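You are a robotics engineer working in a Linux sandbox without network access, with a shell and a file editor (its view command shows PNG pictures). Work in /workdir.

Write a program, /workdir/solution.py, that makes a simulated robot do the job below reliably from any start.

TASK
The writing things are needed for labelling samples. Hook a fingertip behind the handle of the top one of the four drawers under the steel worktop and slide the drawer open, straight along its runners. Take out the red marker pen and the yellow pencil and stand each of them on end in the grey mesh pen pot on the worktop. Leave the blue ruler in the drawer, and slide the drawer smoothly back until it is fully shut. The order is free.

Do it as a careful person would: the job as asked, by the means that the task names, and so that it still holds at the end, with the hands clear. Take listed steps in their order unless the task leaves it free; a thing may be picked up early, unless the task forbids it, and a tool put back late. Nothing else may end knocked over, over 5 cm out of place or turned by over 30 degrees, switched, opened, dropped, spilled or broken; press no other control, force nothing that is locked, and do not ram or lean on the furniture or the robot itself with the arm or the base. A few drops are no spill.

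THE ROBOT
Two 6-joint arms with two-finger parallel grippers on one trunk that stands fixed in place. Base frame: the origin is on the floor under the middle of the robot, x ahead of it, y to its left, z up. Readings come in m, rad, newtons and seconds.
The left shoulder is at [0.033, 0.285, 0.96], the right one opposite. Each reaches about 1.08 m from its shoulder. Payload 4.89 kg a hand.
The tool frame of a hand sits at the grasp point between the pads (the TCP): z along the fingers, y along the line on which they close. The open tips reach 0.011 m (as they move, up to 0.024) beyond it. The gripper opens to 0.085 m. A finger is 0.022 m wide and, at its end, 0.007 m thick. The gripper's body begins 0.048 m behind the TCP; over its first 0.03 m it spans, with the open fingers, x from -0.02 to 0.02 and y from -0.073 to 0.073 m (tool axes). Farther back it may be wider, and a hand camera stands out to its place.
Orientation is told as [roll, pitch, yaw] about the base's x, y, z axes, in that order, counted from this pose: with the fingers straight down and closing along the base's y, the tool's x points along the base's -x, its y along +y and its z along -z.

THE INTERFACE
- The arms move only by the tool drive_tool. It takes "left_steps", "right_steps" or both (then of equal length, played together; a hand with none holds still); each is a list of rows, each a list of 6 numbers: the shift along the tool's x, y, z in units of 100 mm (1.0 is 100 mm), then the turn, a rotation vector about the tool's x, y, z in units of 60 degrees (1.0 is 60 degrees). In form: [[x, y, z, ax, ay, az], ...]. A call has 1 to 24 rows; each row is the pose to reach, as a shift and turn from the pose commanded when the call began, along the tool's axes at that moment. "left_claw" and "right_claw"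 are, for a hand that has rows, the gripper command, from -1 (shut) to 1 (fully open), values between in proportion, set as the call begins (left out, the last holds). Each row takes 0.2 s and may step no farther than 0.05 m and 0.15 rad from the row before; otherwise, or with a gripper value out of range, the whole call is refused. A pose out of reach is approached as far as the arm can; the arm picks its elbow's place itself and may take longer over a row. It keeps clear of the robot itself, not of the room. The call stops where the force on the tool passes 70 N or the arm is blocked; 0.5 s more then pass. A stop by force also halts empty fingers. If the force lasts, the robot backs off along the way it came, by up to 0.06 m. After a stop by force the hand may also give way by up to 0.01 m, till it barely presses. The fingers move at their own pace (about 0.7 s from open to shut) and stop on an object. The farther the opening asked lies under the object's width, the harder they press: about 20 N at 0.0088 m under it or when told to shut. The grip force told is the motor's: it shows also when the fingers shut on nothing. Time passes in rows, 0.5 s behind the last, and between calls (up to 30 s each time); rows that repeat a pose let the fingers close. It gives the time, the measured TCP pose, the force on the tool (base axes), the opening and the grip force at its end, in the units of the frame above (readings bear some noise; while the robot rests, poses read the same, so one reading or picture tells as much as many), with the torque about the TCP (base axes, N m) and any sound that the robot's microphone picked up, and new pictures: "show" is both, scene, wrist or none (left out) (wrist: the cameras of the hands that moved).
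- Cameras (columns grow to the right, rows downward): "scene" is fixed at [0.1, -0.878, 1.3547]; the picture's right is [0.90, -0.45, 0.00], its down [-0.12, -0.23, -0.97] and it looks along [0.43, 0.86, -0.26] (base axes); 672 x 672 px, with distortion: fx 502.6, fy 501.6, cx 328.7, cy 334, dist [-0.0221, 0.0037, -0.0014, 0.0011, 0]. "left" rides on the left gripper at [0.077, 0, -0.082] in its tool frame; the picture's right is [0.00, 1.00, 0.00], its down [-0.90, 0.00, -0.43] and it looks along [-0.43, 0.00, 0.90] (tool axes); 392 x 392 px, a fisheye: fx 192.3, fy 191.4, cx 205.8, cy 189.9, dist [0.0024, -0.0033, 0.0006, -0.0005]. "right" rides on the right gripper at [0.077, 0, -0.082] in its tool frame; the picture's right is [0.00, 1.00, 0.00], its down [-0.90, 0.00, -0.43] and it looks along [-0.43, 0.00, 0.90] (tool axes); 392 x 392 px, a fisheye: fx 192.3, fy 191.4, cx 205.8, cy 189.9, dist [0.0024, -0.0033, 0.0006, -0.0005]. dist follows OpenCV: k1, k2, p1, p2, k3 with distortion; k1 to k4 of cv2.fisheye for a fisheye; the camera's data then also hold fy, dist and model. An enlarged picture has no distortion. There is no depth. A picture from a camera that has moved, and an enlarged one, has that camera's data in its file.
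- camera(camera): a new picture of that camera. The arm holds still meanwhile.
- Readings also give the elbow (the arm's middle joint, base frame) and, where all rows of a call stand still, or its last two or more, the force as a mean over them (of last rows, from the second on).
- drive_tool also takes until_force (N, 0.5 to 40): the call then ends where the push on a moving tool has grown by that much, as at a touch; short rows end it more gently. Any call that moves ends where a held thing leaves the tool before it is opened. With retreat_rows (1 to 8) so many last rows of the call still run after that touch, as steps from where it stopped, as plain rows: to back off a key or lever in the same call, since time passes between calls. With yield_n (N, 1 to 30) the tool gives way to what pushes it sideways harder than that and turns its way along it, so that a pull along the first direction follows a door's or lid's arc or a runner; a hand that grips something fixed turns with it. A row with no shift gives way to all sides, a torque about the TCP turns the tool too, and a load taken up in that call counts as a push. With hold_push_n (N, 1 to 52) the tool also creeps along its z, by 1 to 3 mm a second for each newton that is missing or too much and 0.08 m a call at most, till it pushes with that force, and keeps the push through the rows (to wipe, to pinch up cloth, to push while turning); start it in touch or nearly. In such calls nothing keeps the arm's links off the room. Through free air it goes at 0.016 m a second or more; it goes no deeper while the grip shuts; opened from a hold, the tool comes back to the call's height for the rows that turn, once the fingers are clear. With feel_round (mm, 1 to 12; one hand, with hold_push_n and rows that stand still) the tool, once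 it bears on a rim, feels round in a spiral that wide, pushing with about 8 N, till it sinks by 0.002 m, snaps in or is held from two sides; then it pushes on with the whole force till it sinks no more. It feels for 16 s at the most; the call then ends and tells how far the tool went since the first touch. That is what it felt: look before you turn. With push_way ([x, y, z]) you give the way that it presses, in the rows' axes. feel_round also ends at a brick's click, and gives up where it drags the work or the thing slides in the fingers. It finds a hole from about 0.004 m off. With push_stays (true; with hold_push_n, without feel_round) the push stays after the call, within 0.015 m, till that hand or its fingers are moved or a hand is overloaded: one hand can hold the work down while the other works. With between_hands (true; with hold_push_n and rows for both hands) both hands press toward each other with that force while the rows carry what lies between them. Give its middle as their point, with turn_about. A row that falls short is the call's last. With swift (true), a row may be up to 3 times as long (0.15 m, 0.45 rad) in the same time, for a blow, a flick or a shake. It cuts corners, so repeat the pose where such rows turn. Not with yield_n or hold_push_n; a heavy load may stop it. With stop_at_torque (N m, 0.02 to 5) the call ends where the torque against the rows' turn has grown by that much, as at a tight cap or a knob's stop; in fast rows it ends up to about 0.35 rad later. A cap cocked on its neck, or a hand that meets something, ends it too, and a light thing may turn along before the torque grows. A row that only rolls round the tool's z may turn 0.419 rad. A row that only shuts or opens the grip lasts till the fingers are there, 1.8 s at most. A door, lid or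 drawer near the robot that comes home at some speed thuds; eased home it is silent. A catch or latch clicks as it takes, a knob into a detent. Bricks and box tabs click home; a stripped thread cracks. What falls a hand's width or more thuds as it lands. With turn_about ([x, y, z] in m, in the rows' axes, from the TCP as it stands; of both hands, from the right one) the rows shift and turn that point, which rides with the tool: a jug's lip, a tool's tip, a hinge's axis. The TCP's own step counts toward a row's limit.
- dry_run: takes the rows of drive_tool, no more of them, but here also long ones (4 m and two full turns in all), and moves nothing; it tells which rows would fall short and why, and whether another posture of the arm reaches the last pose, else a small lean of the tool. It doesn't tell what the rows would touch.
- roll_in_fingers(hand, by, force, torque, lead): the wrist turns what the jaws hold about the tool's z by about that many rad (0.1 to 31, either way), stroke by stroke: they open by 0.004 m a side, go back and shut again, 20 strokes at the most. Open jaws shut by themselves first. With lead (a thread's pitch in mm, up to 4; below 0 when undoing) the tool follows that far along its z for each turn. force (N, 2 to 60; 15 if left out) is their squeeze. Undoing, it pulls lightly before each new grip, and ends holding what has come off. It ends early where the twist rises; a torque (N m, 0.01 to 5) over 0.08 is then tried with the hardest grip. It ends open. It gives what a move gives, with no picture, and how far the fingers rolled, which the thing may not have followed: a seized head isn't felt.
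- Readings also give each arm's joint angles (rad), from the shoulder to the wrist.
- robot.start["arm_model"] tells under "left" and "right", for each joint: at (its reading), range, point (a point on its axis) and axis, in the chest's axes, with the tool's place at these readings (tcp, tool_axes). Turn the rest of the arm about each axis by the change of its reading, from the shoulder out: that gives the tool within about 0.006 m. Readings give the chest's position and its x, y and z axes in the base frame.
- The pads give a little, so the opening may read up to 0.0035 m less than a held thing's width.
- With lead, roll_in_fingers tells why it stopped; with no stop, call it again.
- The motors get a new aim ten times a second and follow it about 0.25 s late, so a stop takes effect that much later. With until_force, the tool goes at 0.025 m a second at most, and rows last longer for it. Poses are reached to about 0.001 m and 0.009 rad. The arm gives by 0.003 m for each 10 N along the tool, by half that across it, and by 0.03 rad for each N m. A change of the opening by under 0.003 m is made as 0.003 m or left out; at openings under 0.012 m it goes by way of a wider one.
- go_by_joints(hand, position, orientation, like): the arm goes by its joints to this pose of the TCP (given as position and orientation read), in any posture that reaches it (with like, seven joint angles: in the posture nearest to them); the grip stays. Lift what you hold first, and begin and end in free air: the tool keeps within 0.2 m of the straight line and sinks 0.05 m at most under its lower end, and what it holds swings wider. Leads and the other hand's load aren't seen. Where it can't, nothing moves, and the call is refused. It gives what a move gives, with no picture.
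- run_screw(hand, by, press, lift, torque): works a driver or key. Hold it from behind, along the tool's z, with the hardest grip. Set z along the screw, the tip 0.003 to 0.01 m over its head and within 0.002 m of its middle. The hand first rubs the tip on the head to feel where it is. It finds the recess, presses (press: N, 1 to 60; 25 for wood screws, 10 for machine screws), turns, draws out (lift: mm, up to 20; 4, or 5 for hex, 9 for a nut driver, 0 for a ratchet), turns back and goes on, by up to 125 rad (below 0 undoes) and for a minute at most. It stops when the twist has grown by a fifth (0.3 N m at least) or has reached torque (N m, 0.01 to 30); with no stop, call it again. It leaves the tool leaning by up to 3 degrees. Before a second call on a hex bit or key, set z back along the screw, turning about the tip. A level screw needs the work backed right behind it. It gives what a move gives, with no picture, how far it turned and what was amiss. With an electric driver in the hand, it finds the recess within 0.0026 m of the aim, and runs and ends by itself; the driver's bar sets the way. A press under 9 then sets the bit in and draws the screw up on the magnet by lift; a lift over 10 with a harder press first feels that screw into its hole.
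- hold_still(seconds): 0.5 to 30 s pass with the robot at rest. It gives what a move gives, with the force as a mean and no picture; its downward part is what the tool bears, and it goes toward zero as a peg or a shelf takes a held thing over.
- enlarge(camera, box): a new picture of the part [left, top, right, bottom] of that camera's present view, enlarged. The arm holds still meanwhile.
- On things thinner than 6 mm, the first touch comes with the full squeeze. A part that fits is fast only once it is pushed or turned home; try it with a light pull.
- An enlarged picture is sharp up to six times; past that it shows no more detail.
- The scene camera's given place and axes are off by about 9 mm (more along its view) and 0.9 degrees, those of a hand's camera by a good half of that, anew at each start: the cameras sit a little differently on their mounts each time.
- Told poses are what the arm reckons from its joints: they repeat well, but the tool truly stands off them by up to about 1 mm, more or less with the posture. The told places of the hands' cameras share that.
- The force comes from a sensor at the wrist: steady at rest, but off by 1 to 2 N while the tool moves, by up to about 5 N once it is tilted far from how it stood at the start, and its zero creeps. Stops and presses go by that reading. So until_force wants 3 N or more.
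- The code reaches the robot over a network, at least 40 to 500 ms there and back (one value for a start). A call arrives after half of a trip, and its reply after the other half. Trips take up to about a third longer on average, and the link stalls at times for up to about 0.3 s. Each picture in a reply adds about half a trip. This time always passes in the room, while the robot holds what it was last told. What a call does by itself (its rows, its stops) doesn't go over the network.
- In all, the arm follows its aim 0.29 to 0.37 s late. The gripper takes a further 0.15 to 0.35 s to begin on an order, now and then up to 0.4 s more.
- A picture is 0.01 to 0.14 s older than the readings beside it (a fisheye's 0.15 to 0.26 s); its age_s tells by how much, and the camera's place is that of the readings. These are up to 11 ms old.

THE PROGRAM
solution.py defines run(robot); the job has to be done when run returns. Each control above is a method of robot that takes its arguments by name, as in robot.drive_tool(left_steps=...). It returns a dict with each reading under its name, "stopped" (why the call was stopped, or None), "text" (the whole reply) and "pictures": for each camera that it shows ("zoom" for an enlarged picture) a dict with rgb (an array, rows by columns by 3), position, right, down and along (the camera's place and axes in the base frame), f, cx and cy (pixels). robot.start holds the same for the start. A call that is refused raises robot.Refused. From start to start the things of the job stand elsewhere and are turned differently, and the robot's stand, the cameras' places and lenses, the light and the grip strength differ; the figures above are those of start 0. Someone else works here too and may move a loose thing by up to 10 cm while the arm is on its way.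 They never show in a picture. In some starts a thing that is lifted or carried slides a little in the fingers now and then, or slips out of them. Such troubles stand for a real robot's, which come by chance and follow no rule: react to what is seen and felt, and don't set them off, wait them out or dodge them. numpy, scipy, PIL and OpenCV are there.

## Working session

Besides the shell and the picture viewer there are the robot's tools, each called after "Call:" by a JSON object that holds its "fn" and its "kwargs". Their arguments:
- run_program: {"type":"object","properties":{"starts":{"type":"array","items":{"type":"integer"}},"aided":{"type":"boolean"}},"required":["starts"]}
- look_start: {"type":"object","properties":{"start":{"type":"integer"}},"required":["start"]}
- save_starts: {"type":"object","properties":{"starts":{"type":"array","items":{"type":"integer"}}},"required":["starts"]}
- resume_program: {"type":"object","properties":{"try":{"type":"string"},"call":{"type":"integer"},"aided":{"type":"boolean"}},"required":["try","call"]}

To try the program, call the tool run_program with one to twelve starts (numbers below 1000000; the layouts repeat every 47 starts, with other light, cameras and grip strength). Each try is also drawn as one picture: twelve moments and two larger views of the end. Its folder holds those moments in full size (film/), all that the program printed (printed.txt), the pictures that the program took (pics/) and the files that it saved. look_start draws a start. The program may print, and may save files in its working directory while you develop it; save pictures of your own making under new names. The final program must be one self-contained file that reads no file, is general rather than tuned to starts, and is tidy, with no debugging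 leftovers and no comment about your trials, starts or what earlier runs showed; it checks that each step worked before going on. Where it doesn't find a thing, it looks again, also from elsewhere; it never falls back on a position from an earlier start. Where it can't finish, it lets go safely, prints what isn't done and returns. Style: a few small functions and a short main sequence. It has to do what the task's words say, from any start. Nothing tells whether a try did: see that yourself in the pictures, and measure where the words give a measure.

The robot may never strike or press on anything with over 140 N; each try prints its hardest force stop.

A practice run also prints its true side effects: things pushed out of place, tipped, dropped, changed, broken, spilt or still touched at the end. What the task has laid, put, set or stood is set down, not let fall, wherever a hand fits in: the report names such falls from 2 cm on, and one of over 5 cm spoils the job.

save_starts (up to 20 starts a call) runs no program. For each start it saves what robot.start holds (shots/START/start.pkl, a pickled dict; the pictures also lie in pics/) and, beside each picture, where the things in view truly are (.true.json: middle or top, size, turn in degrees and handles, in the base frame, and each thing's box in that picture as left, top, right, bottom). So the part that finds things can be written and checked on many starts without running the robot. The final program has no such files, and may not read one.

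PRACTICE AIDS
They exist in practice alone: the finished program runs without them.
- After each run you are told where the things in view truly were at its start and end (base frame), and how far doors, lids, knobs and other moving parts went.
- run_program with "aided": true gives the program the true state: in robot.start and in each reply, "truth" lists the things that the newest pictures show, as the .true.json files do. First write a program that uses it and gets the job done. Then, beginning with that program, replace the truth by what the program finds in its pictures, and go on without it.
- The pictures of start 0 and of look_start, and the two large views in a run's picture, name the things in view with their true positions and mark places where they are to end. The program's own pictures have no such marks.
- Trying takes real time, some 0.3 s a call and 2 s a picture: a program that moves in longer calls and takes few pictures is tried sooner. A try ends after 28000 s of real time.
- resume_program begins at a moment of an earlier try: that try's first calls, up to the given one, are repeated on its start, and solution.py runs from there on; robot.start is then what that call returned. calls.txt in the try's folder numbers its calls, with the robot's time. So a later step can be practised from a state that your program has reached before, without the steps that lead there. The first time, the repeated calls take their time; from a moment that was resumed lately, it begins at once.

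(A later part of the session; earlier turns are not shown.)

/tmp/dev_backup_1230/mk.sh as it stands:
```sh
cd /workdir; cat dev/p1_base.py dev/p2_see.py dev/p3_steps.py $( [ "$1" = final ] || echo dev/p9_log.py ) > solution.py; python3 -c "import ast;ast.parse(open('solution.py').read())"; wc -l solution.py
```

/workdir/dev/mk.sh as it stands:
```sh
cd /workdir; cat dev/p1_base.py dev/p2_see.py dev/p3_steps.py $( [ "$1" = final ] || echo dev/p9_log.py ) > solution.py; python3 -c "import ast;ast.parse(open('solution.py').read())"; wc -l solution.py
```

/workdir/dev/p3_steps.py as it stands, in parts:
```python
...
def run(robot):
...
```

View /workdir/runs/027_start340/film.png

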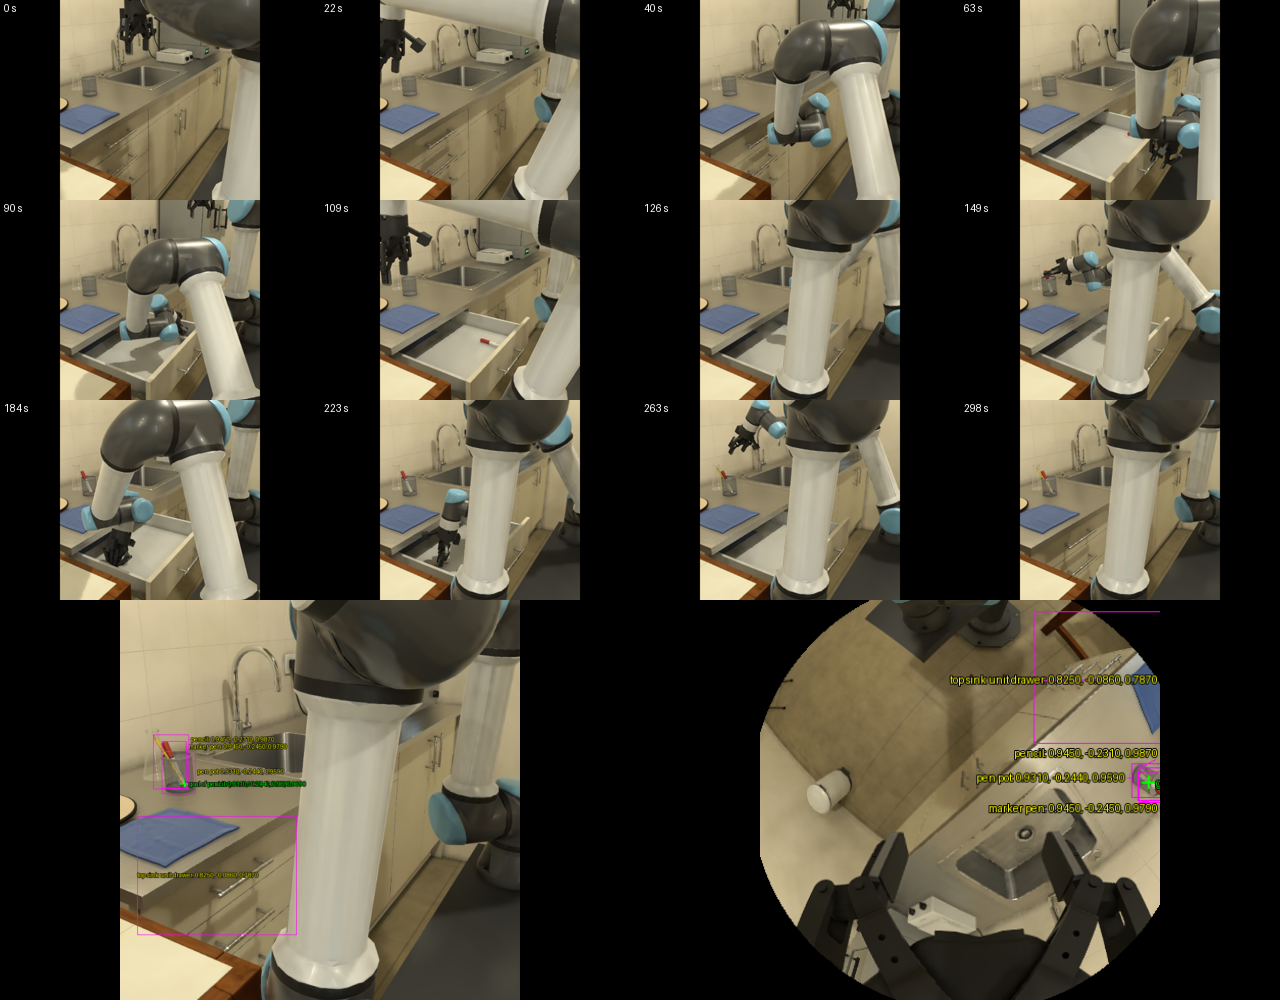

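Call:
{"fn": "run_program", "kwargs": {"starts": [352,353,354,355,356,357,358,359,360,361,362,363], "aided": false}}

```text
start 352: the program ran to its end; ended at 223 s after 84 calls; force stops 0; side effects: none; picture: runs/028_start352/film.png
truly, at the start (base frame, m): top sink unit drawer middle [1.125, 0.164, 0.787], slid to 0.0 (shut 0.0, open 0.475); pen pot middle [0.966, -0.027, 0.959], turned 60.0 degrees
truly, at the end (base frame, m): top sink unit drawer middle [1.125, 0.164, 0.787], slid to -0.0 (shut 0.0, open 0.475); marker pen middle [0.981, -0.034, 0.98], turned 147.0 degrees; pen pot middle [0.966, -0.027, 0.959], turned 60.0 degrees; pencil middle [0.98, -0.054, 0.997], turned -16.0 degrees
truly, parts that move: top sink unit drawer slides from 0 (shut) to 475 (open) mm: 0 at the start, 0 to 463.4 on the way, -0 at the end; second sink unit drawer slides from 0 (shut) to 475 (open) mm: 0 at the start, 0 to 0 on the way, 0 at the end; third sink unit drawer slides from 0 (shut) to 475 (open) mm: 0 at the start, 0 to 0 on the way, 0 at the end

start 353: the program ran to its end; ended at 259 s after 107 calls; force stops 0; side effects: none; picture: runs/028_start353/film.png
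truly, at the start (base frame, m): top sink unit drawer middle [1.125, 0.114, 0.787], slid to 0.0 (shut 0.0, open 0.475); pen pot middle [0.974, -0.134, 0.959], turned 171.0 degrees
truly, at the end (base frame, m): top sink unit drawer middle [1.125, 0.114, 0.787], slid to -0.0 (shut 0.0, open 0.475); marker pen middle [0.988, -0.126, 0.979], turned -156.0 degrees; pen pot middle [0.975, -0.134, 0.959], turned 171.0 degrees; pencil middle [0.991, -0.139, 0.986], turned 8.0 degrees
truly, parts that move: top sink unit drawer slides from 0 (shut) to 475 (open) mm: 0 at the start, 0 to 462.7 on the way, -0 at the end; second sink unit drawer slides from 0 (shut) to 475 (open) mm: 0 at the start, 0 to 0 on the way, 0 at the end; third sink unit drawer slides from 0 (shut) to 475 (open) mm: 0 at the start, 0 to 0 on the way, 0 at the end

start 354: the program ran to its end; ended at 291 s after 107 calls; force stops 0; side effects: none; picture: runs/028_start354/film.png
truly, at the start (base frame, m): top sink unit drawer middle [1.175, 0.064, 0.787], slid to 0.0 (shut 0.0, open 0.475); pen pot middle [0.976, -0.211, 0.959], turned -177.0 degrees
truly, at the end (base frame, m): top sink unit drawer middle [1.175, 0.064, 0.787], slid to -0.0 (shut 0.0, open 0.475); marker pen middle [0.992, -0.208, 0.98], turned -171.0 degrees; pen pot middle [0.976, -0.211, 0.959], turned -177.0 degrees; pencil middle [0.99, -0.197, 0.986], turned -172.0 degrees
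truly, parts that move: top sink unit drawer slides from 0 (shut) to 475 (open) mm: 0 at the start, 0 to 463.5 on the way, -0 at the end; second sink unit drawer slides from 0 (shut) to 475 (open) mm: 0 at the start, 0 to 0 on the way, 0 at the end; third sink unit drawer slides from 0 (shut) to 475 (open) mm: 0 at the start, 0 to 0 on the way, 0 at the end

start 355: the program ran to its end; ended at 184 s after 79 calls; force stops 0; side effects: none; picture: runs/028_start355/film.png
truly, at the start (base frame, m): top sink unit drawer middle [1.075, 0.114, 0.787], slid to 0.0 (shut 0.0, open 0.475); pen pot middle [0.974, -0.138, 0.959], turned 94.0 degrees
truly, at the end (base frame, m): top sink unit drawer middle [1.075, 0.114, 0.787], slid to -0.0 (shut 0.0, open 0.475); marker pen middle [0.992, -0.136, 0.98], turned -171.0 degrees; pen pot middle [0.975, -0.138, 0.959], turned 94.0 degrees; pencil middle [0.988, -0.125, 0.987], turned 15.0 degrees
truly, parts that move: top sink unit drawer slides from 0 (shut) to 475 (open) mm: 0 at the start, 0 to 463.4 on the way, -0 at the end; second sink unit drawer slides from 0 (shut) to 475 (open) mm: 0 at the start, 0 to 0 on the way, 0 at the end; third sink unit drawer slides from 0 (shut) to 475 (open) mm: 0 at the start, 0 to 0 on the way, 0 at the end

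start 356: the program ran to its end; ended at 192 s after 78 calls; force stops 0; side effects: none; picture: runs/028_start356/film.png
truly, at the start (base frame, m): top sink unit drawer middle [1.025, 0.014, 0.787], slid to 0.0 (shut 0.0, open 0.475); pen pot middle [0.945, -0.137, 0.959], turned 53.0 degrees
truly, at the end (base frame, m): top sink unit drawer middle [1.025, 0.014, 0.787], slid to -0.0 (shut 0.0, open 0.475); marker pen middle [0.958, -0.132, 0.979], turned 25.0 degrees; pen pot middle [0.945, -0.137, 0.959], turned 53.0 degrees; pencil middle [0.964, -0.142, 0.987], turned -159.0 degrees
truly, parts that move: top sink unit drawer slides from 0 (shut) to 475 (open) mm: 0 at the start, 0 to 464.5 on the way, -0 at the end; second sink unit drawer slides from 0 (shut) to 475 (open) mm: 0 at the start, 0 to 0 on the way, 0 at the end; third sink unit drawer slides from 0 (shut) to 475 (open) mm: 0 at the start, 0 to 0 on the way, 0 at the end

start 357: the program ran to its end; ended at 179 s after 80 calls; force stops 0; side effects: none; picture: runs/028_start357/film.png
truly, at the start (base frame, m): top sink unit drawer middle [1.025, 0.114, 0.787], slid to 0.0 (shut 0.0, open 0.475); pen pot middle [0.971, -0.242, 0.959], turned -75.0 degrees
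truly, at the end (base frame, m): top sink unit drawer middle [1.025, 0.114, 0.787], slid to -0.0 (shut 0.0, open 0.475); marker pen middle [0.985, -0.236, 0.979], turned -164.0 degrees; pen pot middle [0.971, -0.242, 0.959], turned -76.0 degrees; pencil middle [0.987, -0.249, 0.986], turned -173.0 degrees
truly, parts that move: top sink unit drawer slides from 0 (shut) to 475 (open) mm: 0 at the start, 0 to 461.3 on the way, -0 at the end; second sink unit drawer slides from 0 (shut) to 475 (open) mm: 0 at the start, 0 to 0 on the way, 0 at the end; third sink unit drawer slides from 0 (shut) to 475 (open) mm: 0 at the start, 0 to 0 on the way, 0 at the end; tap spout turns from 0 (shut) to 60 (open) degrees: 0 at the start, 0 to 0 on the way, 0 at the end

start 358: the program ran to its end; ended at 296 s after 113 calls; force stops 0; side effects: none; picture: runs/028_start358/film.png
truly, at the start (base frame, m): top sink unit drawer middle [0.975, -0.036, 0.787], slid to 0.0 (shut 0.0, open 0.475); pen pot middle [0.897, -0.24, 0.959], turned -13.0 degrees
truly, at the end (base frame, m): top sink unit drawer middle [0.975, -0.036, 0.787], slid to -0.0 (shut 0.0, open 0.475); marker pen middle [0.911, -0.235, 0.979], turned -164.0 degrees; pen pot middle [0.897, -0.24, 0.959], turned -13.0 degrees; pencil middle [0.908, -0.224, 0.986], turned -163.0 degrees
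truly, parts that move: top sink unit drawer slides from 0 (shut) to 475 (open) mm: 0 at the start, 0 to 445 on the way, -0 at the end; second sink unit drawer slides from 0 (shut) to 475 (open) mm: 0 at the start, 0 to 0 on the way, 0 at the end; third sink unit drawer slides from 0 (shut) to 475 (open) mm: 0 at the start, 0 to 0 on the way, 0 at the end

start 359: the program ran to its end; ended at 216 s after 84 calls; force stops 0; side effects: none; picture: runs/028_start359/film.png
truly, at the start (base frame, m): top sink unit drawer middle [0.975, 0.064, 0.787], slid to 0.0 (shut 0.0, open 0.475); pen pot middle [0.945, -0.062, 0.959], turned -128.0 degrees
truly, at the end (base frame, m): top sink unit drawer middle [0.975, 0.064, 0.787], slid to -0.0 (shut 0.0, open 0.475); marker pen middle [0.961, -0.064, 0.98], turned 162.0 degrees; pen pot middle [0.945, -0.062, 0.959], turned -128.0 degrees; pencil middle [0.955, -0.076, 0.985], turned 156.0 degrees
truly, parts that move: top sink unit drawer slides from 0 (shut) to 475 (open) mm: 0 at the start, 0 to 441.6 on the way, -0 at the end; second sink unit drawer slides from 0 (shut) to 475 (open) mm: 0 at the start, 0 to 0 on the way, 0 at the end; third sink unit drawer slides from 0 (shut) to 475 (open) mm: 0 at the start, 0 to 0 on the way, 0 at the end

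start 360: the program ran to its end; ended at 193 s after 80 calls; force stops 0; side effects: none; picture: runs/028_start360/film.png
truly, at the start (base frame, m): top sink unit drawer middle [1.025, 0.114, 0.787], slid to 0.0 (shut 0.0, open 0.475); pen pot middle [0.993, -0.185, 0.959], turned 121.0 degrees
truly, at the end (base frame, m): top sink unit drawer middle [1.025, 0.114, 0.787], slid to -0.0 (shut 0.0, open 0.475); marker pen middle [1.006, -0.178, 0.98], turned 16.0 degrees; pen pot middle [0.992, -0.185, 0.959], turned 120.0 degrees; pencil middle [1.01, -0.188, 0.986], turned 16.0 degrees
truly, parts that move: top sink unit drawer slides from 0 (shut) to 475 (open) mm: 0 at the start, 0 to 465.1 on the way, -0 at the end; second sink unit drawer slides from 0 (shut) to 475 (open) mm: 0 at the start, 0 to 0 on the way, 0 at the end; third sink unit drawer slides from 0 (shut) to 475 (open) mm: 0 at the start, 0 to 0 on the way, 0 at the end; tap spout turns from 0 (shut) to 60 (open) degrees: 0 at the start, 0 to 0 on the way, 0 at the end

start 361: the program ran to its end; ended at 218 s after 86 calls; force stops 0; side effects: none; picture: runs/028_start361/film.png
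truly, at the start (base frame, m): top sink unit drawer middle [0.975, 0.064, 0.787], slid to 0.0 (shut 0.0, open 0.475); pen pot middle [0.792, -0.261, 0.959], turned -118.0 degrees
truly, at the end (base frame, m): top sink unit drawer middle [0.975, 0.064, 0.787], slid to -0.0 (shut 0.0, open 0.475); marker pen middle [0.807, -0.267, 0.979], turned 141.0 degrees; pen pot middle [0.792, -0.261, 0.959], turned -118.0 degrees; pencil middle [0.8, -0.278, 0.999], turned 25.0 degrees
truly, parts that move: top sink unit drawer slides from 0 (shut) to 475 (open) mm: 0 at the start, 0 to 441.9 on the way, -0 at the end; second sink unit drawer slides from 0 (shut) to 475 (open) mm: 0 at the start, 0 to 0 on the way, 0 at the end; third sink unit drawer slides from 0 (shut) to 475 (open) mm: 0 at the start, 0 to 0 on the way, 0 at the end

start 362: the program ran to its end; ended at 218 s after 89 calls; force stops 0; side effects: none; picture: runs/028_start362/film.png
truly, at the start (base frame, m): top sink unit drawer middle [0.925, 0.014, 0.787], slid to 0.0 (shut 0.0, open 0.475); pen pot middle [0.886, -0.166, 0.959], turned -83.0 degrees
truly, at the end (base frame, m): top sink unit drawer middle [0.925, 0.014, 0.787], slid to -0.0 (shut 0.0, open 0.475); marker pen middle [0.9, -0.174, 0.979], turned 147.0 degrees; pen pot middle [0.886, -0.166, 0.959], turned -83.0 degrees; pencil middle [0.893, -0.183, 0.998], turned -161.0 degrees
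truly, parts that move: top sink unit drawer slides from 0 (shut) to 475 (open) mm: 0 at the start, 0 to 454.5 on the way, -0 at the end; second sink unit drawer slides from 0 (shut) to 475 (open) mm: 0 at the start, 0 to 0 on the way, 0 at the end; third sink unit drawer slides from 0 (shut) to 475 (open) mm: 0 at the start, 0 to 0 on the way, 0 at the end

start 363: the program ran to its end; ended at 178 s after 80 calls; force stops 0; side effects: none; picture: runs/028_start363/film.png
truly, at the start (base frame, m): top sink unit drawer middle [0.975, 0.064, 0.787], slid to 0.0 (shut 0.0, open 0.475); pen pot middle [0.969, -0.189, 0.959], turned 67.0 degrees
truly, at the end (base frame, m): top sink unit drawer middle [0.975, 0.064, 0.787], slid to -0.0 (shut 0.0, open 0.475); marker pen middle [0.986, -0.189, 0.98], turned 11.0 degrees; pen pot middle [0.969, -0.189, 0.959], turned 67.0 degrees; pencil middle [0.982, -0.177, 0.986], turned 17.0 degrees
truly, parts that move: top sink unit drawer slides from 0 (shut) to 475 (open) mm: 0 at the start, 0 to 443.8 on the way, -0 at the end; second sink unit drawer slides from 0 (shut) to 475 (open) mm: 0 at the start, 0 to 0 on the way, 0 at the end; third sink unit drawer slides from 0 (shut) to 475 (open) mm: 0 at the start, 0 to 0 on the way, 0 at the end
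```

```bash
cd /workdir && for d in runs/027_start3* runs/028_start3*; do echo "$d: printed $(wc -c < $d/printed.txt) cams $(grep -c camera $d/calls.txt) calls $(wc -l < $d/calls.txt)"; done; cat dev/showp.py; ls runs/027_start340/pics | head -8
```

```text
runs/027_start340: printed 0 cams 18 calls 113
runs/027_start341: printed 0 cams 17 calls 92
runs/027_start342: printed 0 cams 16 calls 90
runs/027_start343: printed 0 cams 16 calls 94
runs/027_start344: printed 0 cams 16 calls 83
runs/027_start345: printed 0 cams 16 calls 84
runs/027_start346: printed 0 cams 15 calls 77
runs/027_start347: printed 0 cams 16 calls 92
runs/027_start348: printed 0 cams 16 calls 92
runs/027_start349: printed 0 cams 17 calls 97
runs/027_start350: printed 0 cams 17 calls 98
runs/027_start351: printed 0 cams 16 calls 84
runs/028_start352: printed 0 cams 16 calls 84
runs/028_start353: printed 0 cams 21 calls 107
runs/028_start354: printed 0 cams 21 calls 107
runs/028_start355: printed 0 cams 16 calls 79
runs/028_start356: printed 0 cams 16 calls 78
runs/028_start357: printed 0 cams 16 calls 80
runs/028_start358: printed 0 cams 21 calls 113
runs/028_start359: printed 0 cams 16 calls 84
runs/028_start360: printed 0 cams 16 calls 80
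runs/028_start361: printed 0 cams 16 calls 86
runs/028_start362: printed 0 cams 16 calls 89
runs/028_start363: printed 0 cams 16 calls 80
import sys,pickle,numpy as np
from PIL import Image,ImageDraw
# showp.py out size cols run:n run:n ...
out,size,cols=sys.argv[1],int(sys.argv[2]),int(sys.argv[3]);items=[]
for a in sys.argv[4:]:
    r,ns=a.split(':');P=pickle.load(open(f'/workdir/runs/{r}/pics.pkl','rb'))
    for n in ns.split(','): items+=[(r+' '+n,p['pic']['rgb']) for p in P if p['n']==int(n)]
im=Image.new('RGB',(size*cols,size*((len(items)+cols-1)//cols)))
for j,(t,a) in enumerate(items):
    a=Image.fromarray(a).resize((size,size),Image.LANCZOS);ImageDraw.Draw(a).text((3,3),t,fill=(0,255,0));im.paste(a,(j%cols*size,j//cols*size))
im.save(out)
000_left.json
000_left.png
000_right.json
000_right.png
000_scene.json
000_scene.png
008_left.json
008_left.png
```

```bash
cd /workdir && cat > dev/strip.py <<'EOF'
import sys,glob,os
from PIL import Image,ImageDraw
# strip.py out size cols run[:from-to] ...
out,size,cols=sys.argv[1],int(sys.argv[2]),int(sys.argv[3]);items=[]
for a in sys.argv[4:]:
    r,_,span=a.partition(':')
    fs=[f for f in sorted(glob.glob(f'/workdir/runs/{r}/pics/*.png')) if not os.path.basename(f).startswith('000')]
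    if span:
        lo,hi=span.split('~');fs=fs[int(lo):(int(hi) if hi else None)]
    items+=[(r[-3:]+' '+os.path.basename(f)[:-4],f) for f in fs]
im=Image.new('RGB',(size*cols,size*((len(items)+cols-1)//cols)))
for j,(t,f) in enumerate(items):
    a=Image.open(f).convert('RGB').resize((size,size),Image.LANCZOS);ImageDraw.Draw(a).text((3,3),t,fill=(0,255,0));im.paste(a,(j%cols*size,j//cols*size))
im.save(out)
EOF
python3 dev/strip.py /tmp/m.png 392 4 028_start352:-4~ 028_start361:-4~ 028_start362:-4~; python3 dev/strip.py /tmp/m2.png 300 5 027_start346
```

```text
(no output)
```

View /tmp/m.png

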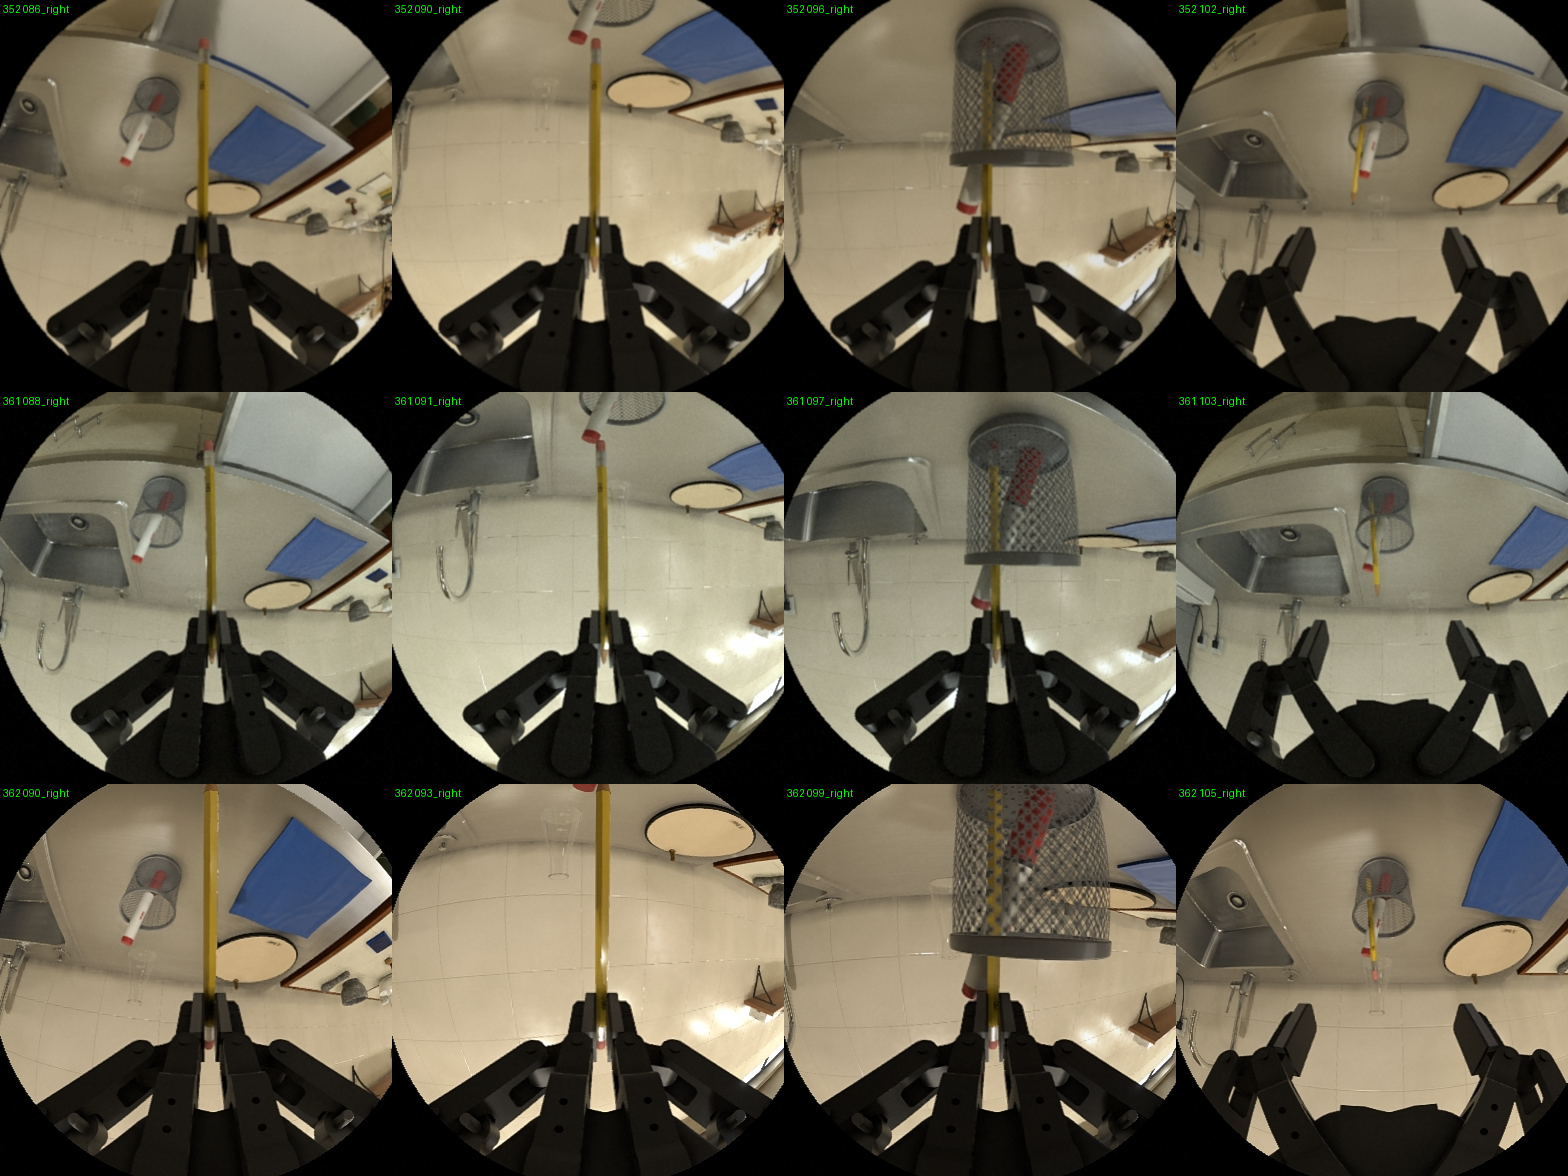

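View /tmp/m2.png

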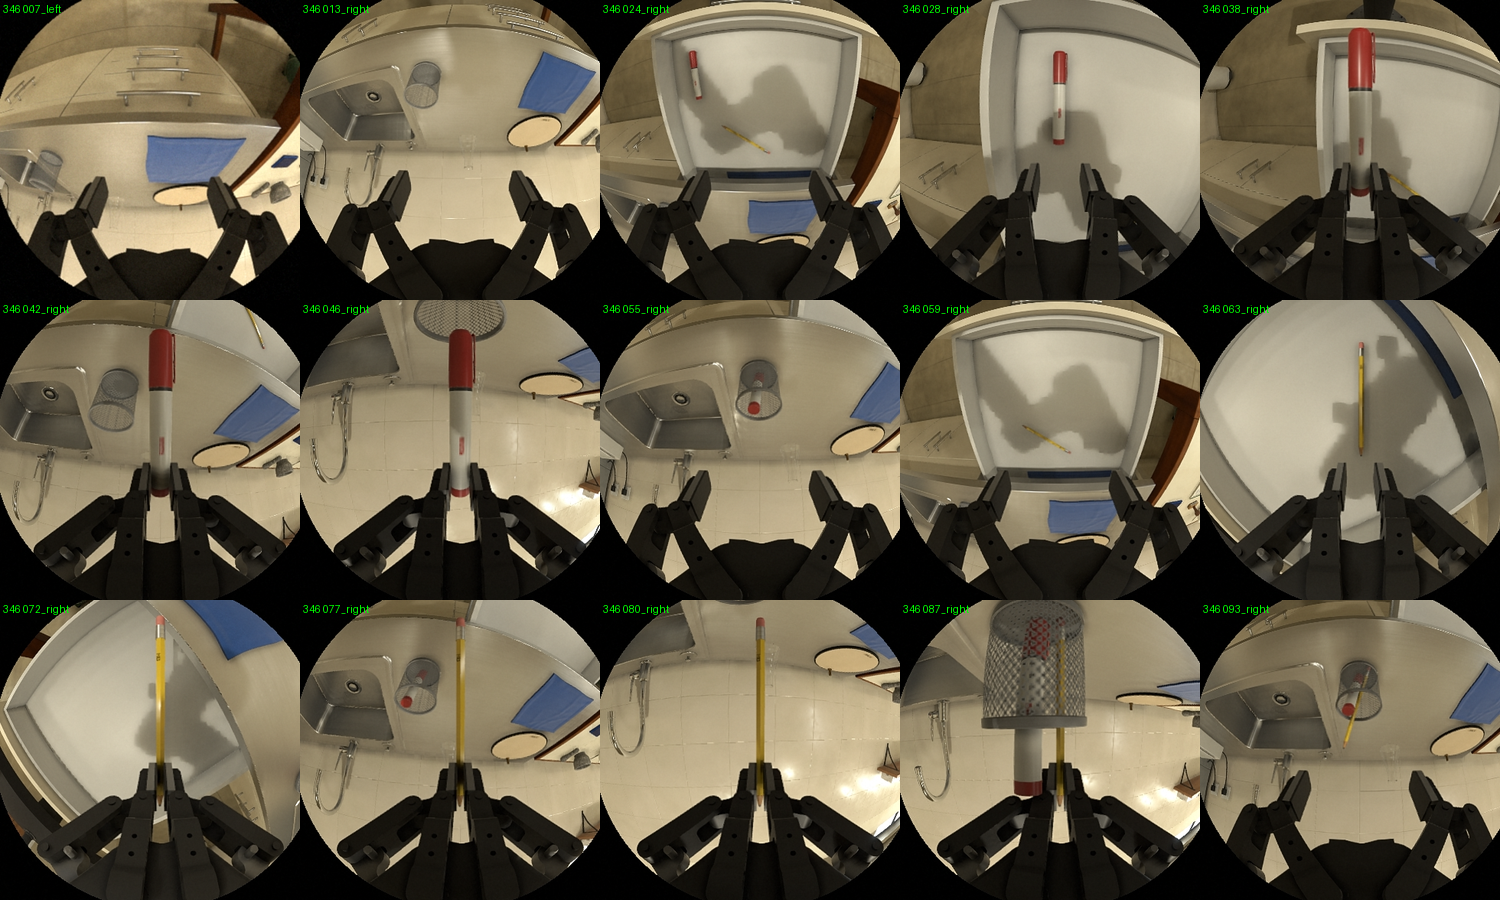

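```bash
cd /workdir && python3 dev/strip.py /tmp/m.png 200 7 028_start353 028_start354 028_start358; sed -n 28,45p runs/027_start346/calls.txt; cat dev/p9_log.py; cat dev/seg.py; cat dev/summ.py
```

```text
28 80.8 s drive_tool
29 82.2 s hold_still
30 82.5 s camera
31 85.2 s drive_tool
32 86.5 s hold_still
33 86.8 s camera
34 88.2 s drive_tool
35 93.0 s drive_tool
36 95.4 s drive_tool
37 98.2 s drive_tool
38 101.6 s drive_tool
39 103.0 s hold_still
40 103.3 s camera
41 108.2 s drive_tool
42 109.5 s hold_still
43 109.9 s camera
44 117.4 s drive_tool
45 118.7 s hold_still

import pickle as _pickle, sys as _sys, time as _time
class _Log:
    def __init__(s): s.lines=[]; s.pics=[]; s.n=0; s.known={}; s.T={}; s.scores=[]
    def attach(s,robot): s.robot=robot; s.start=robot.start; s.Refused=robot.Refused; s.last=robot.start; s.t0=_time.time()
    def say(s,*a): s.lines.append('      # '+' '.join(str(x) for x in a))
    def __getattr__(s,name):
        def call(**kw):
            s.n+=1
            if s.n>450 or _time.time()-s.t0>1200: raise SystemExit('call cap')
            r=getattr(s.robot,name)(**kw)
            f=_sys._getframe(1);who=[]
            while f and f.f_code.co_name not in('run','_run'): who.append(f.f_code.co_name);f=f.f_back
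            who='<'.join(w for w in who if w not in('move','picture','attempt','pot_pen','<genexpr>','<listcomp>'))
            line='%3d %s %s'%(s.n,name,who)
            if 'left_position' in r: s.last=r
            if name=='hold_still': return r
            if name=='drive_tool':
                side='left' if 'left_steps' in kw else 'right'
                line+=' %s n=%d t=%.1f p=%s F=%s gap=%.4f'%(side,len(kw[side+'_steps']),r['time'],r[side+'_position'],r[side+'_wrist_force'],r[side+'_finger_gap'])
                if r['stopped']: line+=' STOP '+r['stopped'][:90]
                for k in r:
                    if 'reach' in k or 'heard' in k or 'short' in k: line+=' !!%s %s'%(k,r[k])
            if r.get('pictures'):
                s.T={t['name']:t for t in r.get('truth') or []}
                for c,p in r['pictures'].items(): s.pics.append(dict(n=s.n,who=who,kw=kw,pic=p,truth=r.get('truth'),state={k:v for k,v in s.last.items() if k.startswith(('left_','right_','time'))}))
                for t in s.T.values():
                    if t['name'] in('pen pot','marker pen','pencil') and s.known.get(t['name'])!=(t['centre'],t['yaw'],t['tilt']):
                        s.known[t['name']]=(t['centre'],t['yaw'],t['tilt']);line+=' [%s %s yaw %s z %s]'%(t['name'],t['centre'],t['yaw'],t['foot_top_z'])
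            s.lines.append(line)
            return r
        return call
LOG=_Log()
def _short(x):
    if isinstance(x,np.ndarray): return np.round(x,4).tolist() if x.size<10 else 'pose'
    if isinstance(x,dict): return 'pic'
    if isinstance(x,Pen): return 'pen'
    if isinstance(x,(tuple,list)): return [_short(y) for y in x]
    if isinstance(x,Arm): return x.side
    if isinstance(x,Room): return [_short(x.origin),round(float(np.degrees(x.yaw)),2)]
    if isinstance(x,(float,np.floating)): return round(float(x),4)
    return x
def _trace(name):
    f=globals().get(name)
    if f is None: return
    def g(*a,**k):
        if name=='take_pen': LOG.say('plan',_short(a[3]))
        LOG.scores=[];r=f(*a,**k);pens=[x for x in a if isinstance(x,Pen)];extra=''
        if name.startswith(('find_','pen_in','fit_cab')):
            if LOG.scores: extra=' score '+(' '.join('%.2f'%v for v in LOG.scores) if name=='fit_cabinet' else '%.2f'%max(LOG.scores))
            t=LOG.T.get('pen pot' if name=='find_pot' else 'none' if not pens else 'marker pen' if pens[0].name==MARKER.name else 'pencil')
            if t and name=='pen_in_hand':
                c=in_tool(a[1],np.array([t['centre']]))[0];extra+=' TRUEMOVE %s'%np.round((c-a[3].mean(0))*1000).tolist()
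                if r is not None: extra+=' SEENMOVE %s'%np.round((r.mean(0)-a[3].mean(0))*1000).tolist()
            elif t and r is not None: extra+=' ERR %.0f'%(1000*np.linalg.norm((r.reshape(-1,3).mean(0)-t['centre'])[:2]))
        LOG.say(name,[x.name for x in pens],'->',str(_short(r))[:200]+extra);return r
    g.__code__=g.__code__.replace(co_name='move');globals()[name]=g
_bo=best_offset
def best_offset(*a,**k):
    r=_bo(*a,**k);LOG.scores.append(r[1]);return r
for _n in 'mount_error find_cabinet fit_cabinet find_pot find_pen take_pen stand_pen pull_drawer shut_drawer pen_in_hand pen_in_pot nudge_pen lay_pen plan_nudge free_spot mesh_in_view'.split(): _trace(_n)
_run=run
def run(robot):
    LOG.attach(robot)
    try: _run(LOG)
    finally:
        open('log.txt','w').write('\n'.join(LOG.lines)+'\n');_pickle.dump(LOG.pics,open('pics.pkl','wb'))
import sys,re
# seg.py run from to : compact log lines
r,a,b=sys.argv[1],int(sys.argv[2]),int(sys.argv[3]);n=0
for l in open(f'/workdir/runs/{r}/log.txt').read().split('\n'):
    if l[:3].strip().isdigit(): n=int(l[:3])
    if a<=n<=b:
        l=l.replace('drive_tool ','').replace('stopped in row','row').replace(', ',',').replace('      #','  #').replace("'",'')
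        l=re.sub(r'\((right|left) hand\): the force on the tool changed.*','touch',l);l=re.sub(r' t=[\d.]+','',l)
        l=re.sub(r'(\d\.\d\d\d)\d',r'\1',l) if 'gap' not in l else l
        print(l[:190])
import sys,re,glob,os
# one line a run: the sequence of steps with the weakest scores
for r in sorted(glob.glob('/workdir/runs/'+sys.argv[1]),key=lambda r:(r.split('/')[-1][:3],int(r.split('start')[-1]))):
    if not os.path.exists(r+'/log.txt'): print(r,'no log');continue
    L=open(r+'/log.txt').read().split('\n');out=[];who='';n=0;t=0;low={}
    for l in L:
        if l[:3].strip().isdigit():
            n=int(l[:3]);m=re.search(r' t=([\d.]+)',l);t=m.group(1) if m else t
            if 'STOP' in l and 'feel' not in l: out.append('STOP@%d'%n)
            for m in re.findall(r'!!(\w+) (\w+)',l):
                if m[1]!='click': out.append('%s:%s@%d'%(m[0][-6:],m[1],n))
        m=re.match(r"\s+# (\w+) \[(.*?)\] -> (.*)",l)
        if not m: continue
        f,p,rest=m.groups();p={'':'',"'red marker'":'M',"'yellow pencil'":'P'}[p];none=rest.startswith(('None','False'))
        s=re.search(r'score ([\d.-]+)',rest);e=re.search(r'ERR (\d+)',rest)
        if s and not none: low[f]=min(low.get(f,1),float(s.group(1)))
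        if e and int(e.group(1))>10: out.append('%s%s-err%s@%d'%(f,p,e.group(1),n))
        if f in('find_cabinet','fit_cabinet','find_pot','find_pen','pen_in_hand','pen_in_pot','plan_nudge','pull_drawer','take_pen','mesh_in_view') and none: out.append('no-%s%s%s@%d'%(f,p,'(%s)'%s.group(1) if s else '',n))
        elif f in('take_pen','nudge_pen','lay_pen','stand_pen'): out.append(f[:-4]+p)
        m=re.search(r'TRUEMOVE (\[.*?\])',rest)
        if m and max(map(abs,eval(m.group(1))))>6: out.append('slid%s@%d'%(str([int(v) for v in eval(m.group(1))]).replace(' ',''),n))
    pr=open(r+'/printed.txt').read() if os.path.exists(r+'/printed.txt') else ''
    print(os.path.basename(r),'n=%d t=%s'%(n,t),' '.join(out[:45]),'|',' '.join('%s=%.2f'%(k.split('_')[-1] if k!='pen_in_pot' else 'inpot',v) for k,v in low.items()),'|',' '.join(re.findall('Not done.*',pr)))
```

View /tmp/m.png

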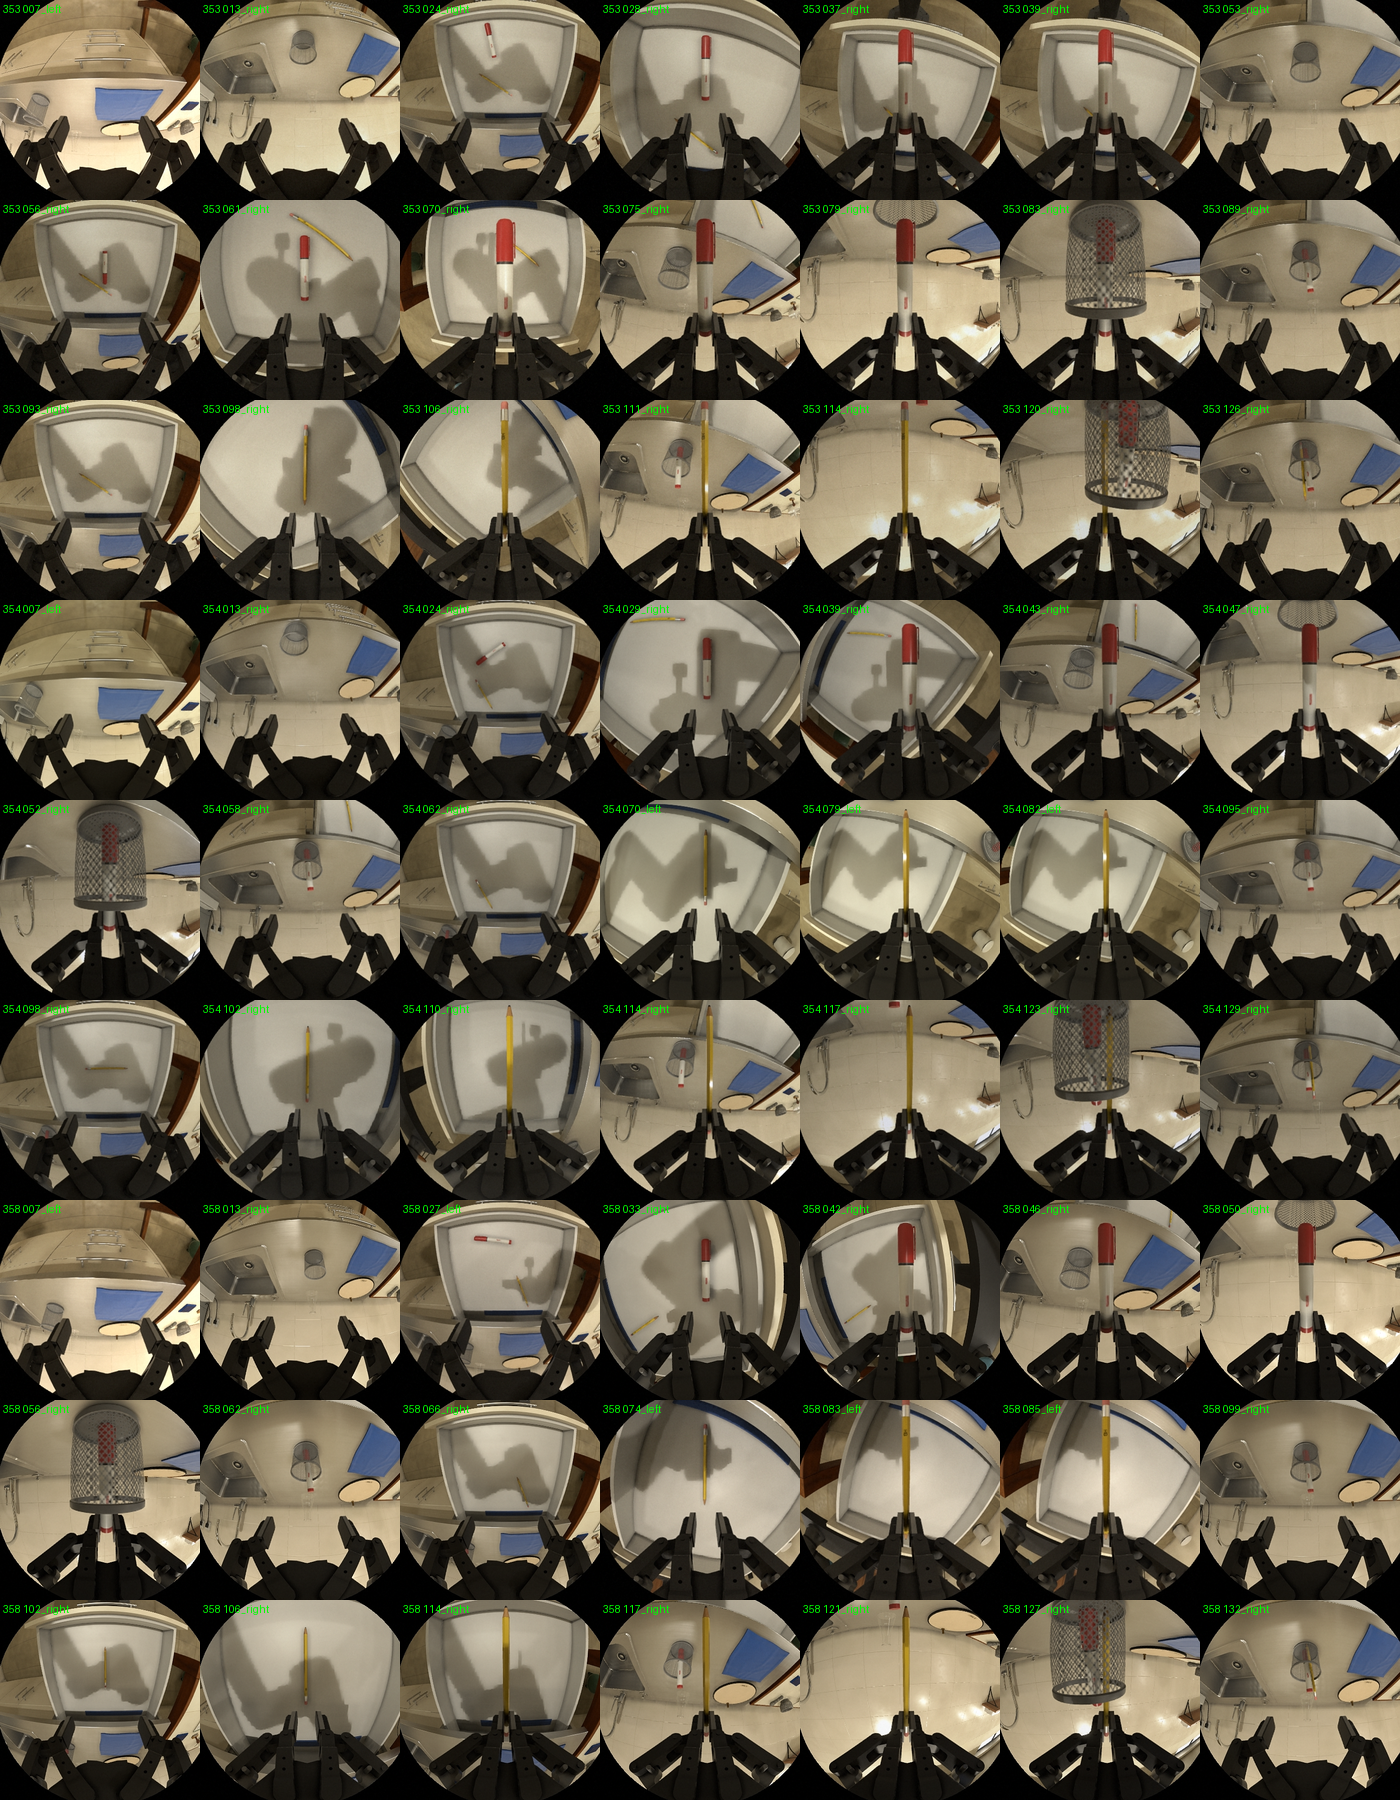

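```bash
cd /workdir && cp solution.py dev/final_027.py && sh dev/mk.sh && python3 dev/seg.py $(basename $(ls -d runs/*_start220 | tail -1)) 28 45
```

```text
1017 solution.py
 28 travel<take_pen left n=19 p=[0.4288,0.1662,1.0341] F=[-0.1,-0.3,0.1] gap=0.0356
 29 travel<take_pen left n=19 p=[0.4242,-0.0422,0.8913] F=[-0.3,-0.4,0.0] gap=0.0356
 31 camera take_pen
  # find_pen [red marker] -> [[0.424,-0.040,0.776],[0.558,-0.051,0.776]] score 0.90
 32 take_pen left n=5 p=[0.4372,-0.0428,0.8173] F=[-0.2,-0.6,0.4] gap=0.0356
 33 feel<take_pen left n=15 p=[0.4396,-0.0414,0.7927] F=[-0.8,-0.9,1.0] gap=0.0356 STOP row 15 touch
 34 take_pen left n=1 p=[0.4395,-0.0414,0.7937] F=[-0.6,-0.8,0.0] gap=0.0356
 35 jaws<take_pen left n=5 p=[0.4396,-0.0415,0.7939] F=[0.0,-0.7,0.5] gap=0.0168
 36 take_pen left n=12 p=[0.439,-0.0411,0.9957] F=[-0.3,-0.8,-0.9] gap=0.0168
  # take_pen [red marker] -> [pen,[[-0.017,0.000,0.015],[0.116,0.000,0.034]]]
 38 camera stand_pen
  # pen_in_hand [red marker] -> [[-0.017,0.0,0.015],[0.116,0.0,0.034]] score 0.95
 39 travel<stand_pen left n=14 p=[0.613,-0.0945,1.0659] F=[-0.8,-0.4,-1.1] gap=0.0168
 40 travel<stand_pen left n=14 p=[0.7885,-0.1484,1.135] F=[-0.2,-0.2,-1.4] gap=0.0164
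 42 camera stand_pen
  # find_pot [] -> [0.792,-0.261,0.91] score 0.97
  # pen_in_hand [red marker] -> [[-0.017,0.0,0.014],[0.114,0.0,0.043]] score 0.96
  # free_spot [] -> [0.0,0.0,0.0]
 43 travel<stand_pen left n=7 p=[0.7906,-0.2609,1.1509] F=[-0.3,-0.1,-2.4] gap=0.0164
 45 camera stand_pen
  # pen_in_hand [red marker] -> [[-0.017,0.0,0.014],[0.114,0.0,0.041]] score 0.97
```

Call:
{"fn": "run_program", "kwargs": {"starts": [346], "aided": true}}

```text
start 346: the program ran to its end; ended at 207 s after 80 calls; force stops 0; side effects: none; picture: runs/029_start346/film.png
truly, at the start (base frame, m): top sink unit drawer middle [1.125, 0.114, 0.787], slid to 0.0 (shut 0.0, open 0.475); pen pot middle [1.009, -0.209, 0.959], turned -128.0 degrees
truly, at the end (base frame, m): top sink unit drawer middle [1.125, 0.114, 0.787], slid to -0.0 (shut 0.0, open 0.475); marker pen middle [1.025, -0.2, 0.98], turned -159.0 degrees; pen pot middle [1.009, -0.209, 0.959], turned -128.0 degrees; pencil middle [1.028, -0.214, 0.987], turned 19.0 degrees
truly, parts that move: top sink unit drawer slides from 0 (shut) to 475 (open) mm: 0 at the start, 0 to 462.8 on the way, -0 at the end; second sink unit drawer slides from 0 (shut) to 475 (open) mm: 0 at the start, 0 to 0 on the way, 0 at the end; third sink unit drawer slides from 0 (shut) to 475 (open) mm: 0 at the start, 0 to 0 on the way, 0 at the end
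```

```bash
cd /workdir && cp dev/final_027.py solution.py && r=$(basename $(ls -d runs/*_start346 | tail -1)); echo $r; python3 dev/seg.py $r 20 42; grep -E '^ 3[3-6] ' runs/$r/log.txt
```

```text
029_start346
 20 camera take_pen
  # find_pen [red marker] -> [[0.667,-0.042,0.776],[0.532,-0.050,0.776]] score 0.91 ERR 2
 21 take_pen right n=4 p=[0.6553,-0.0438,0.8175] F=[0.3,-0.5,0.3] gap=0.0360
 22 feel<take_pen right n=15 p=[0.6512,-0.0438,0.7914] F=[0.4,-0.4,0.8] gap=0.0360 STOP row 15 touch
 23 take_pen right n=1 p=[0.6524,-0.0439,0.7926] F=[0.3,0.3,0.2] gap=0.0360
 24 jaws<take_pen right n=5 p=[0.6513,-0.044,0.7926] F=[0.7,-0.4,1.2] gap=0.0168
 25 take_pen right n=12 p=[0.6526,-0.0441,0.9945] F=[0.3,0.0,-1.2] gap=0.0168
  # take_pen [red marker] -> [pen,[[-0.018,0.000,0.014],[0.115,0.000,0.032]]]
 27 camera stand_pen [marker pen [0.6,-0.045,0.979] yaw -177.0 z [0.969,0.988]]
  # pen_in_hand [red marker] -> [[-0.017,0.0,0.014],[0.116,0.0,0.032]] score 0.96 TRUEMOVE [1.0,2.0,-1.0] SEENMOVE [1.0,-1.0,0.0]
 28 travel<stand_pen right n=11 p=[0.9129,-0.1479,1.1354] F=[0.2,-1.1,1.4] gap=0.0164
 30 camera stand_pen [marker pen [0.891,-0.151,1.084] yaw -168.0 z [1.026,1.143]]
  # find_pot [] -> [1.009,-0.209,0.91] score 0.98 ERR 0
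  # pen_in_hand [red marker] -> [[-0.018,0.0,0.013],[0.114,0.0,0.037]] score 0.96 TRUEMOVE [0.0,1.0,4.0] SEENMOVE [0.0,-1.0,2.0]
  # free_spot [] -> [0.0,0.0,0.0]
 31 travel<stand_pen right n=7 p=[1.008,-0.2092,1.1487] F=[0.8,-1.7,0.8] gap=0.0164
 33 camera stand_pen [marker pen [1.014,-0.206,1.094] yaw -167.0 z [1.026,1.162]]
  # pen_in_hand [red marker] -> [[-0.018,0.0,0.013],[0.114,0.0,0.037]] score 0.96 TRUEMOVE [-0.0,1.0,3.0] SEENMOVE [0.0,-1.0,2.0]
 34 stand_pen right n=1 p=[1.0067,-0.2102,1.15] F=[0.6,-1.4,0.6] gap=0.0164
 35 feel<stand_pen right n=13 p=[1.007,-0.2095,1.0876] F=[1.1,-2.5,0.7] gap=0.0164
 36 feel<stand_pen right n=12 p=[1.0076,-0.2093,1.0368] F=[1.0,-1.3,2.4] gap=0.0164 STOP row 12 touch
 38 camera stand_pen [marker pen [1.014,-0.206,0.982] yaw -166.0 z [0.914,1.05]]
  # mesh_in_view [] -> True
 39 jaws<stand_pen right n=5 p=[1.0075,-0.2092,1.0368] F=[0.7,-1.3,1.1] gap=0.0364
 40 stand_pen right n=8 p=[0.9353,-0.2256,1.0672] F=[1.1,-1.7,0.0] gap=0.0364
  # stand_pen [red marker] -> None
 41 travel<look_at<locate_pot right n=7 p=[0.929,-0.2093,1.1617] F=[0.5,-1.1,0.7] gap=0.0851
 33 camera stand_pen [marker pen [1.014, -0.206, 1.094] yaw -167.0 z [1.026, 1.162]]
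 34 drive_tool stand_pen right n=1 t=88.1 p=[1.0067, -0.2102, 1.15] F=[0.6, -1.4, 0.6] gap=0.0164
 35 drive_tool feel<stand_pen right n=13 t=91.7 p=[1.007, -0.2095, 1.0876] F=[1.1, -2.5, 0.7] gap=0.0164
 36 drive_tool feel<stand_pen right n=12 t=95.0 p=[1.0076, -0.2093, 1.0368] F=[1.0, -1.3, 2.4] gap=0.0164 STOP stopped in row 12 (right hand): the force on the tool changed by as much as was asked; the
```

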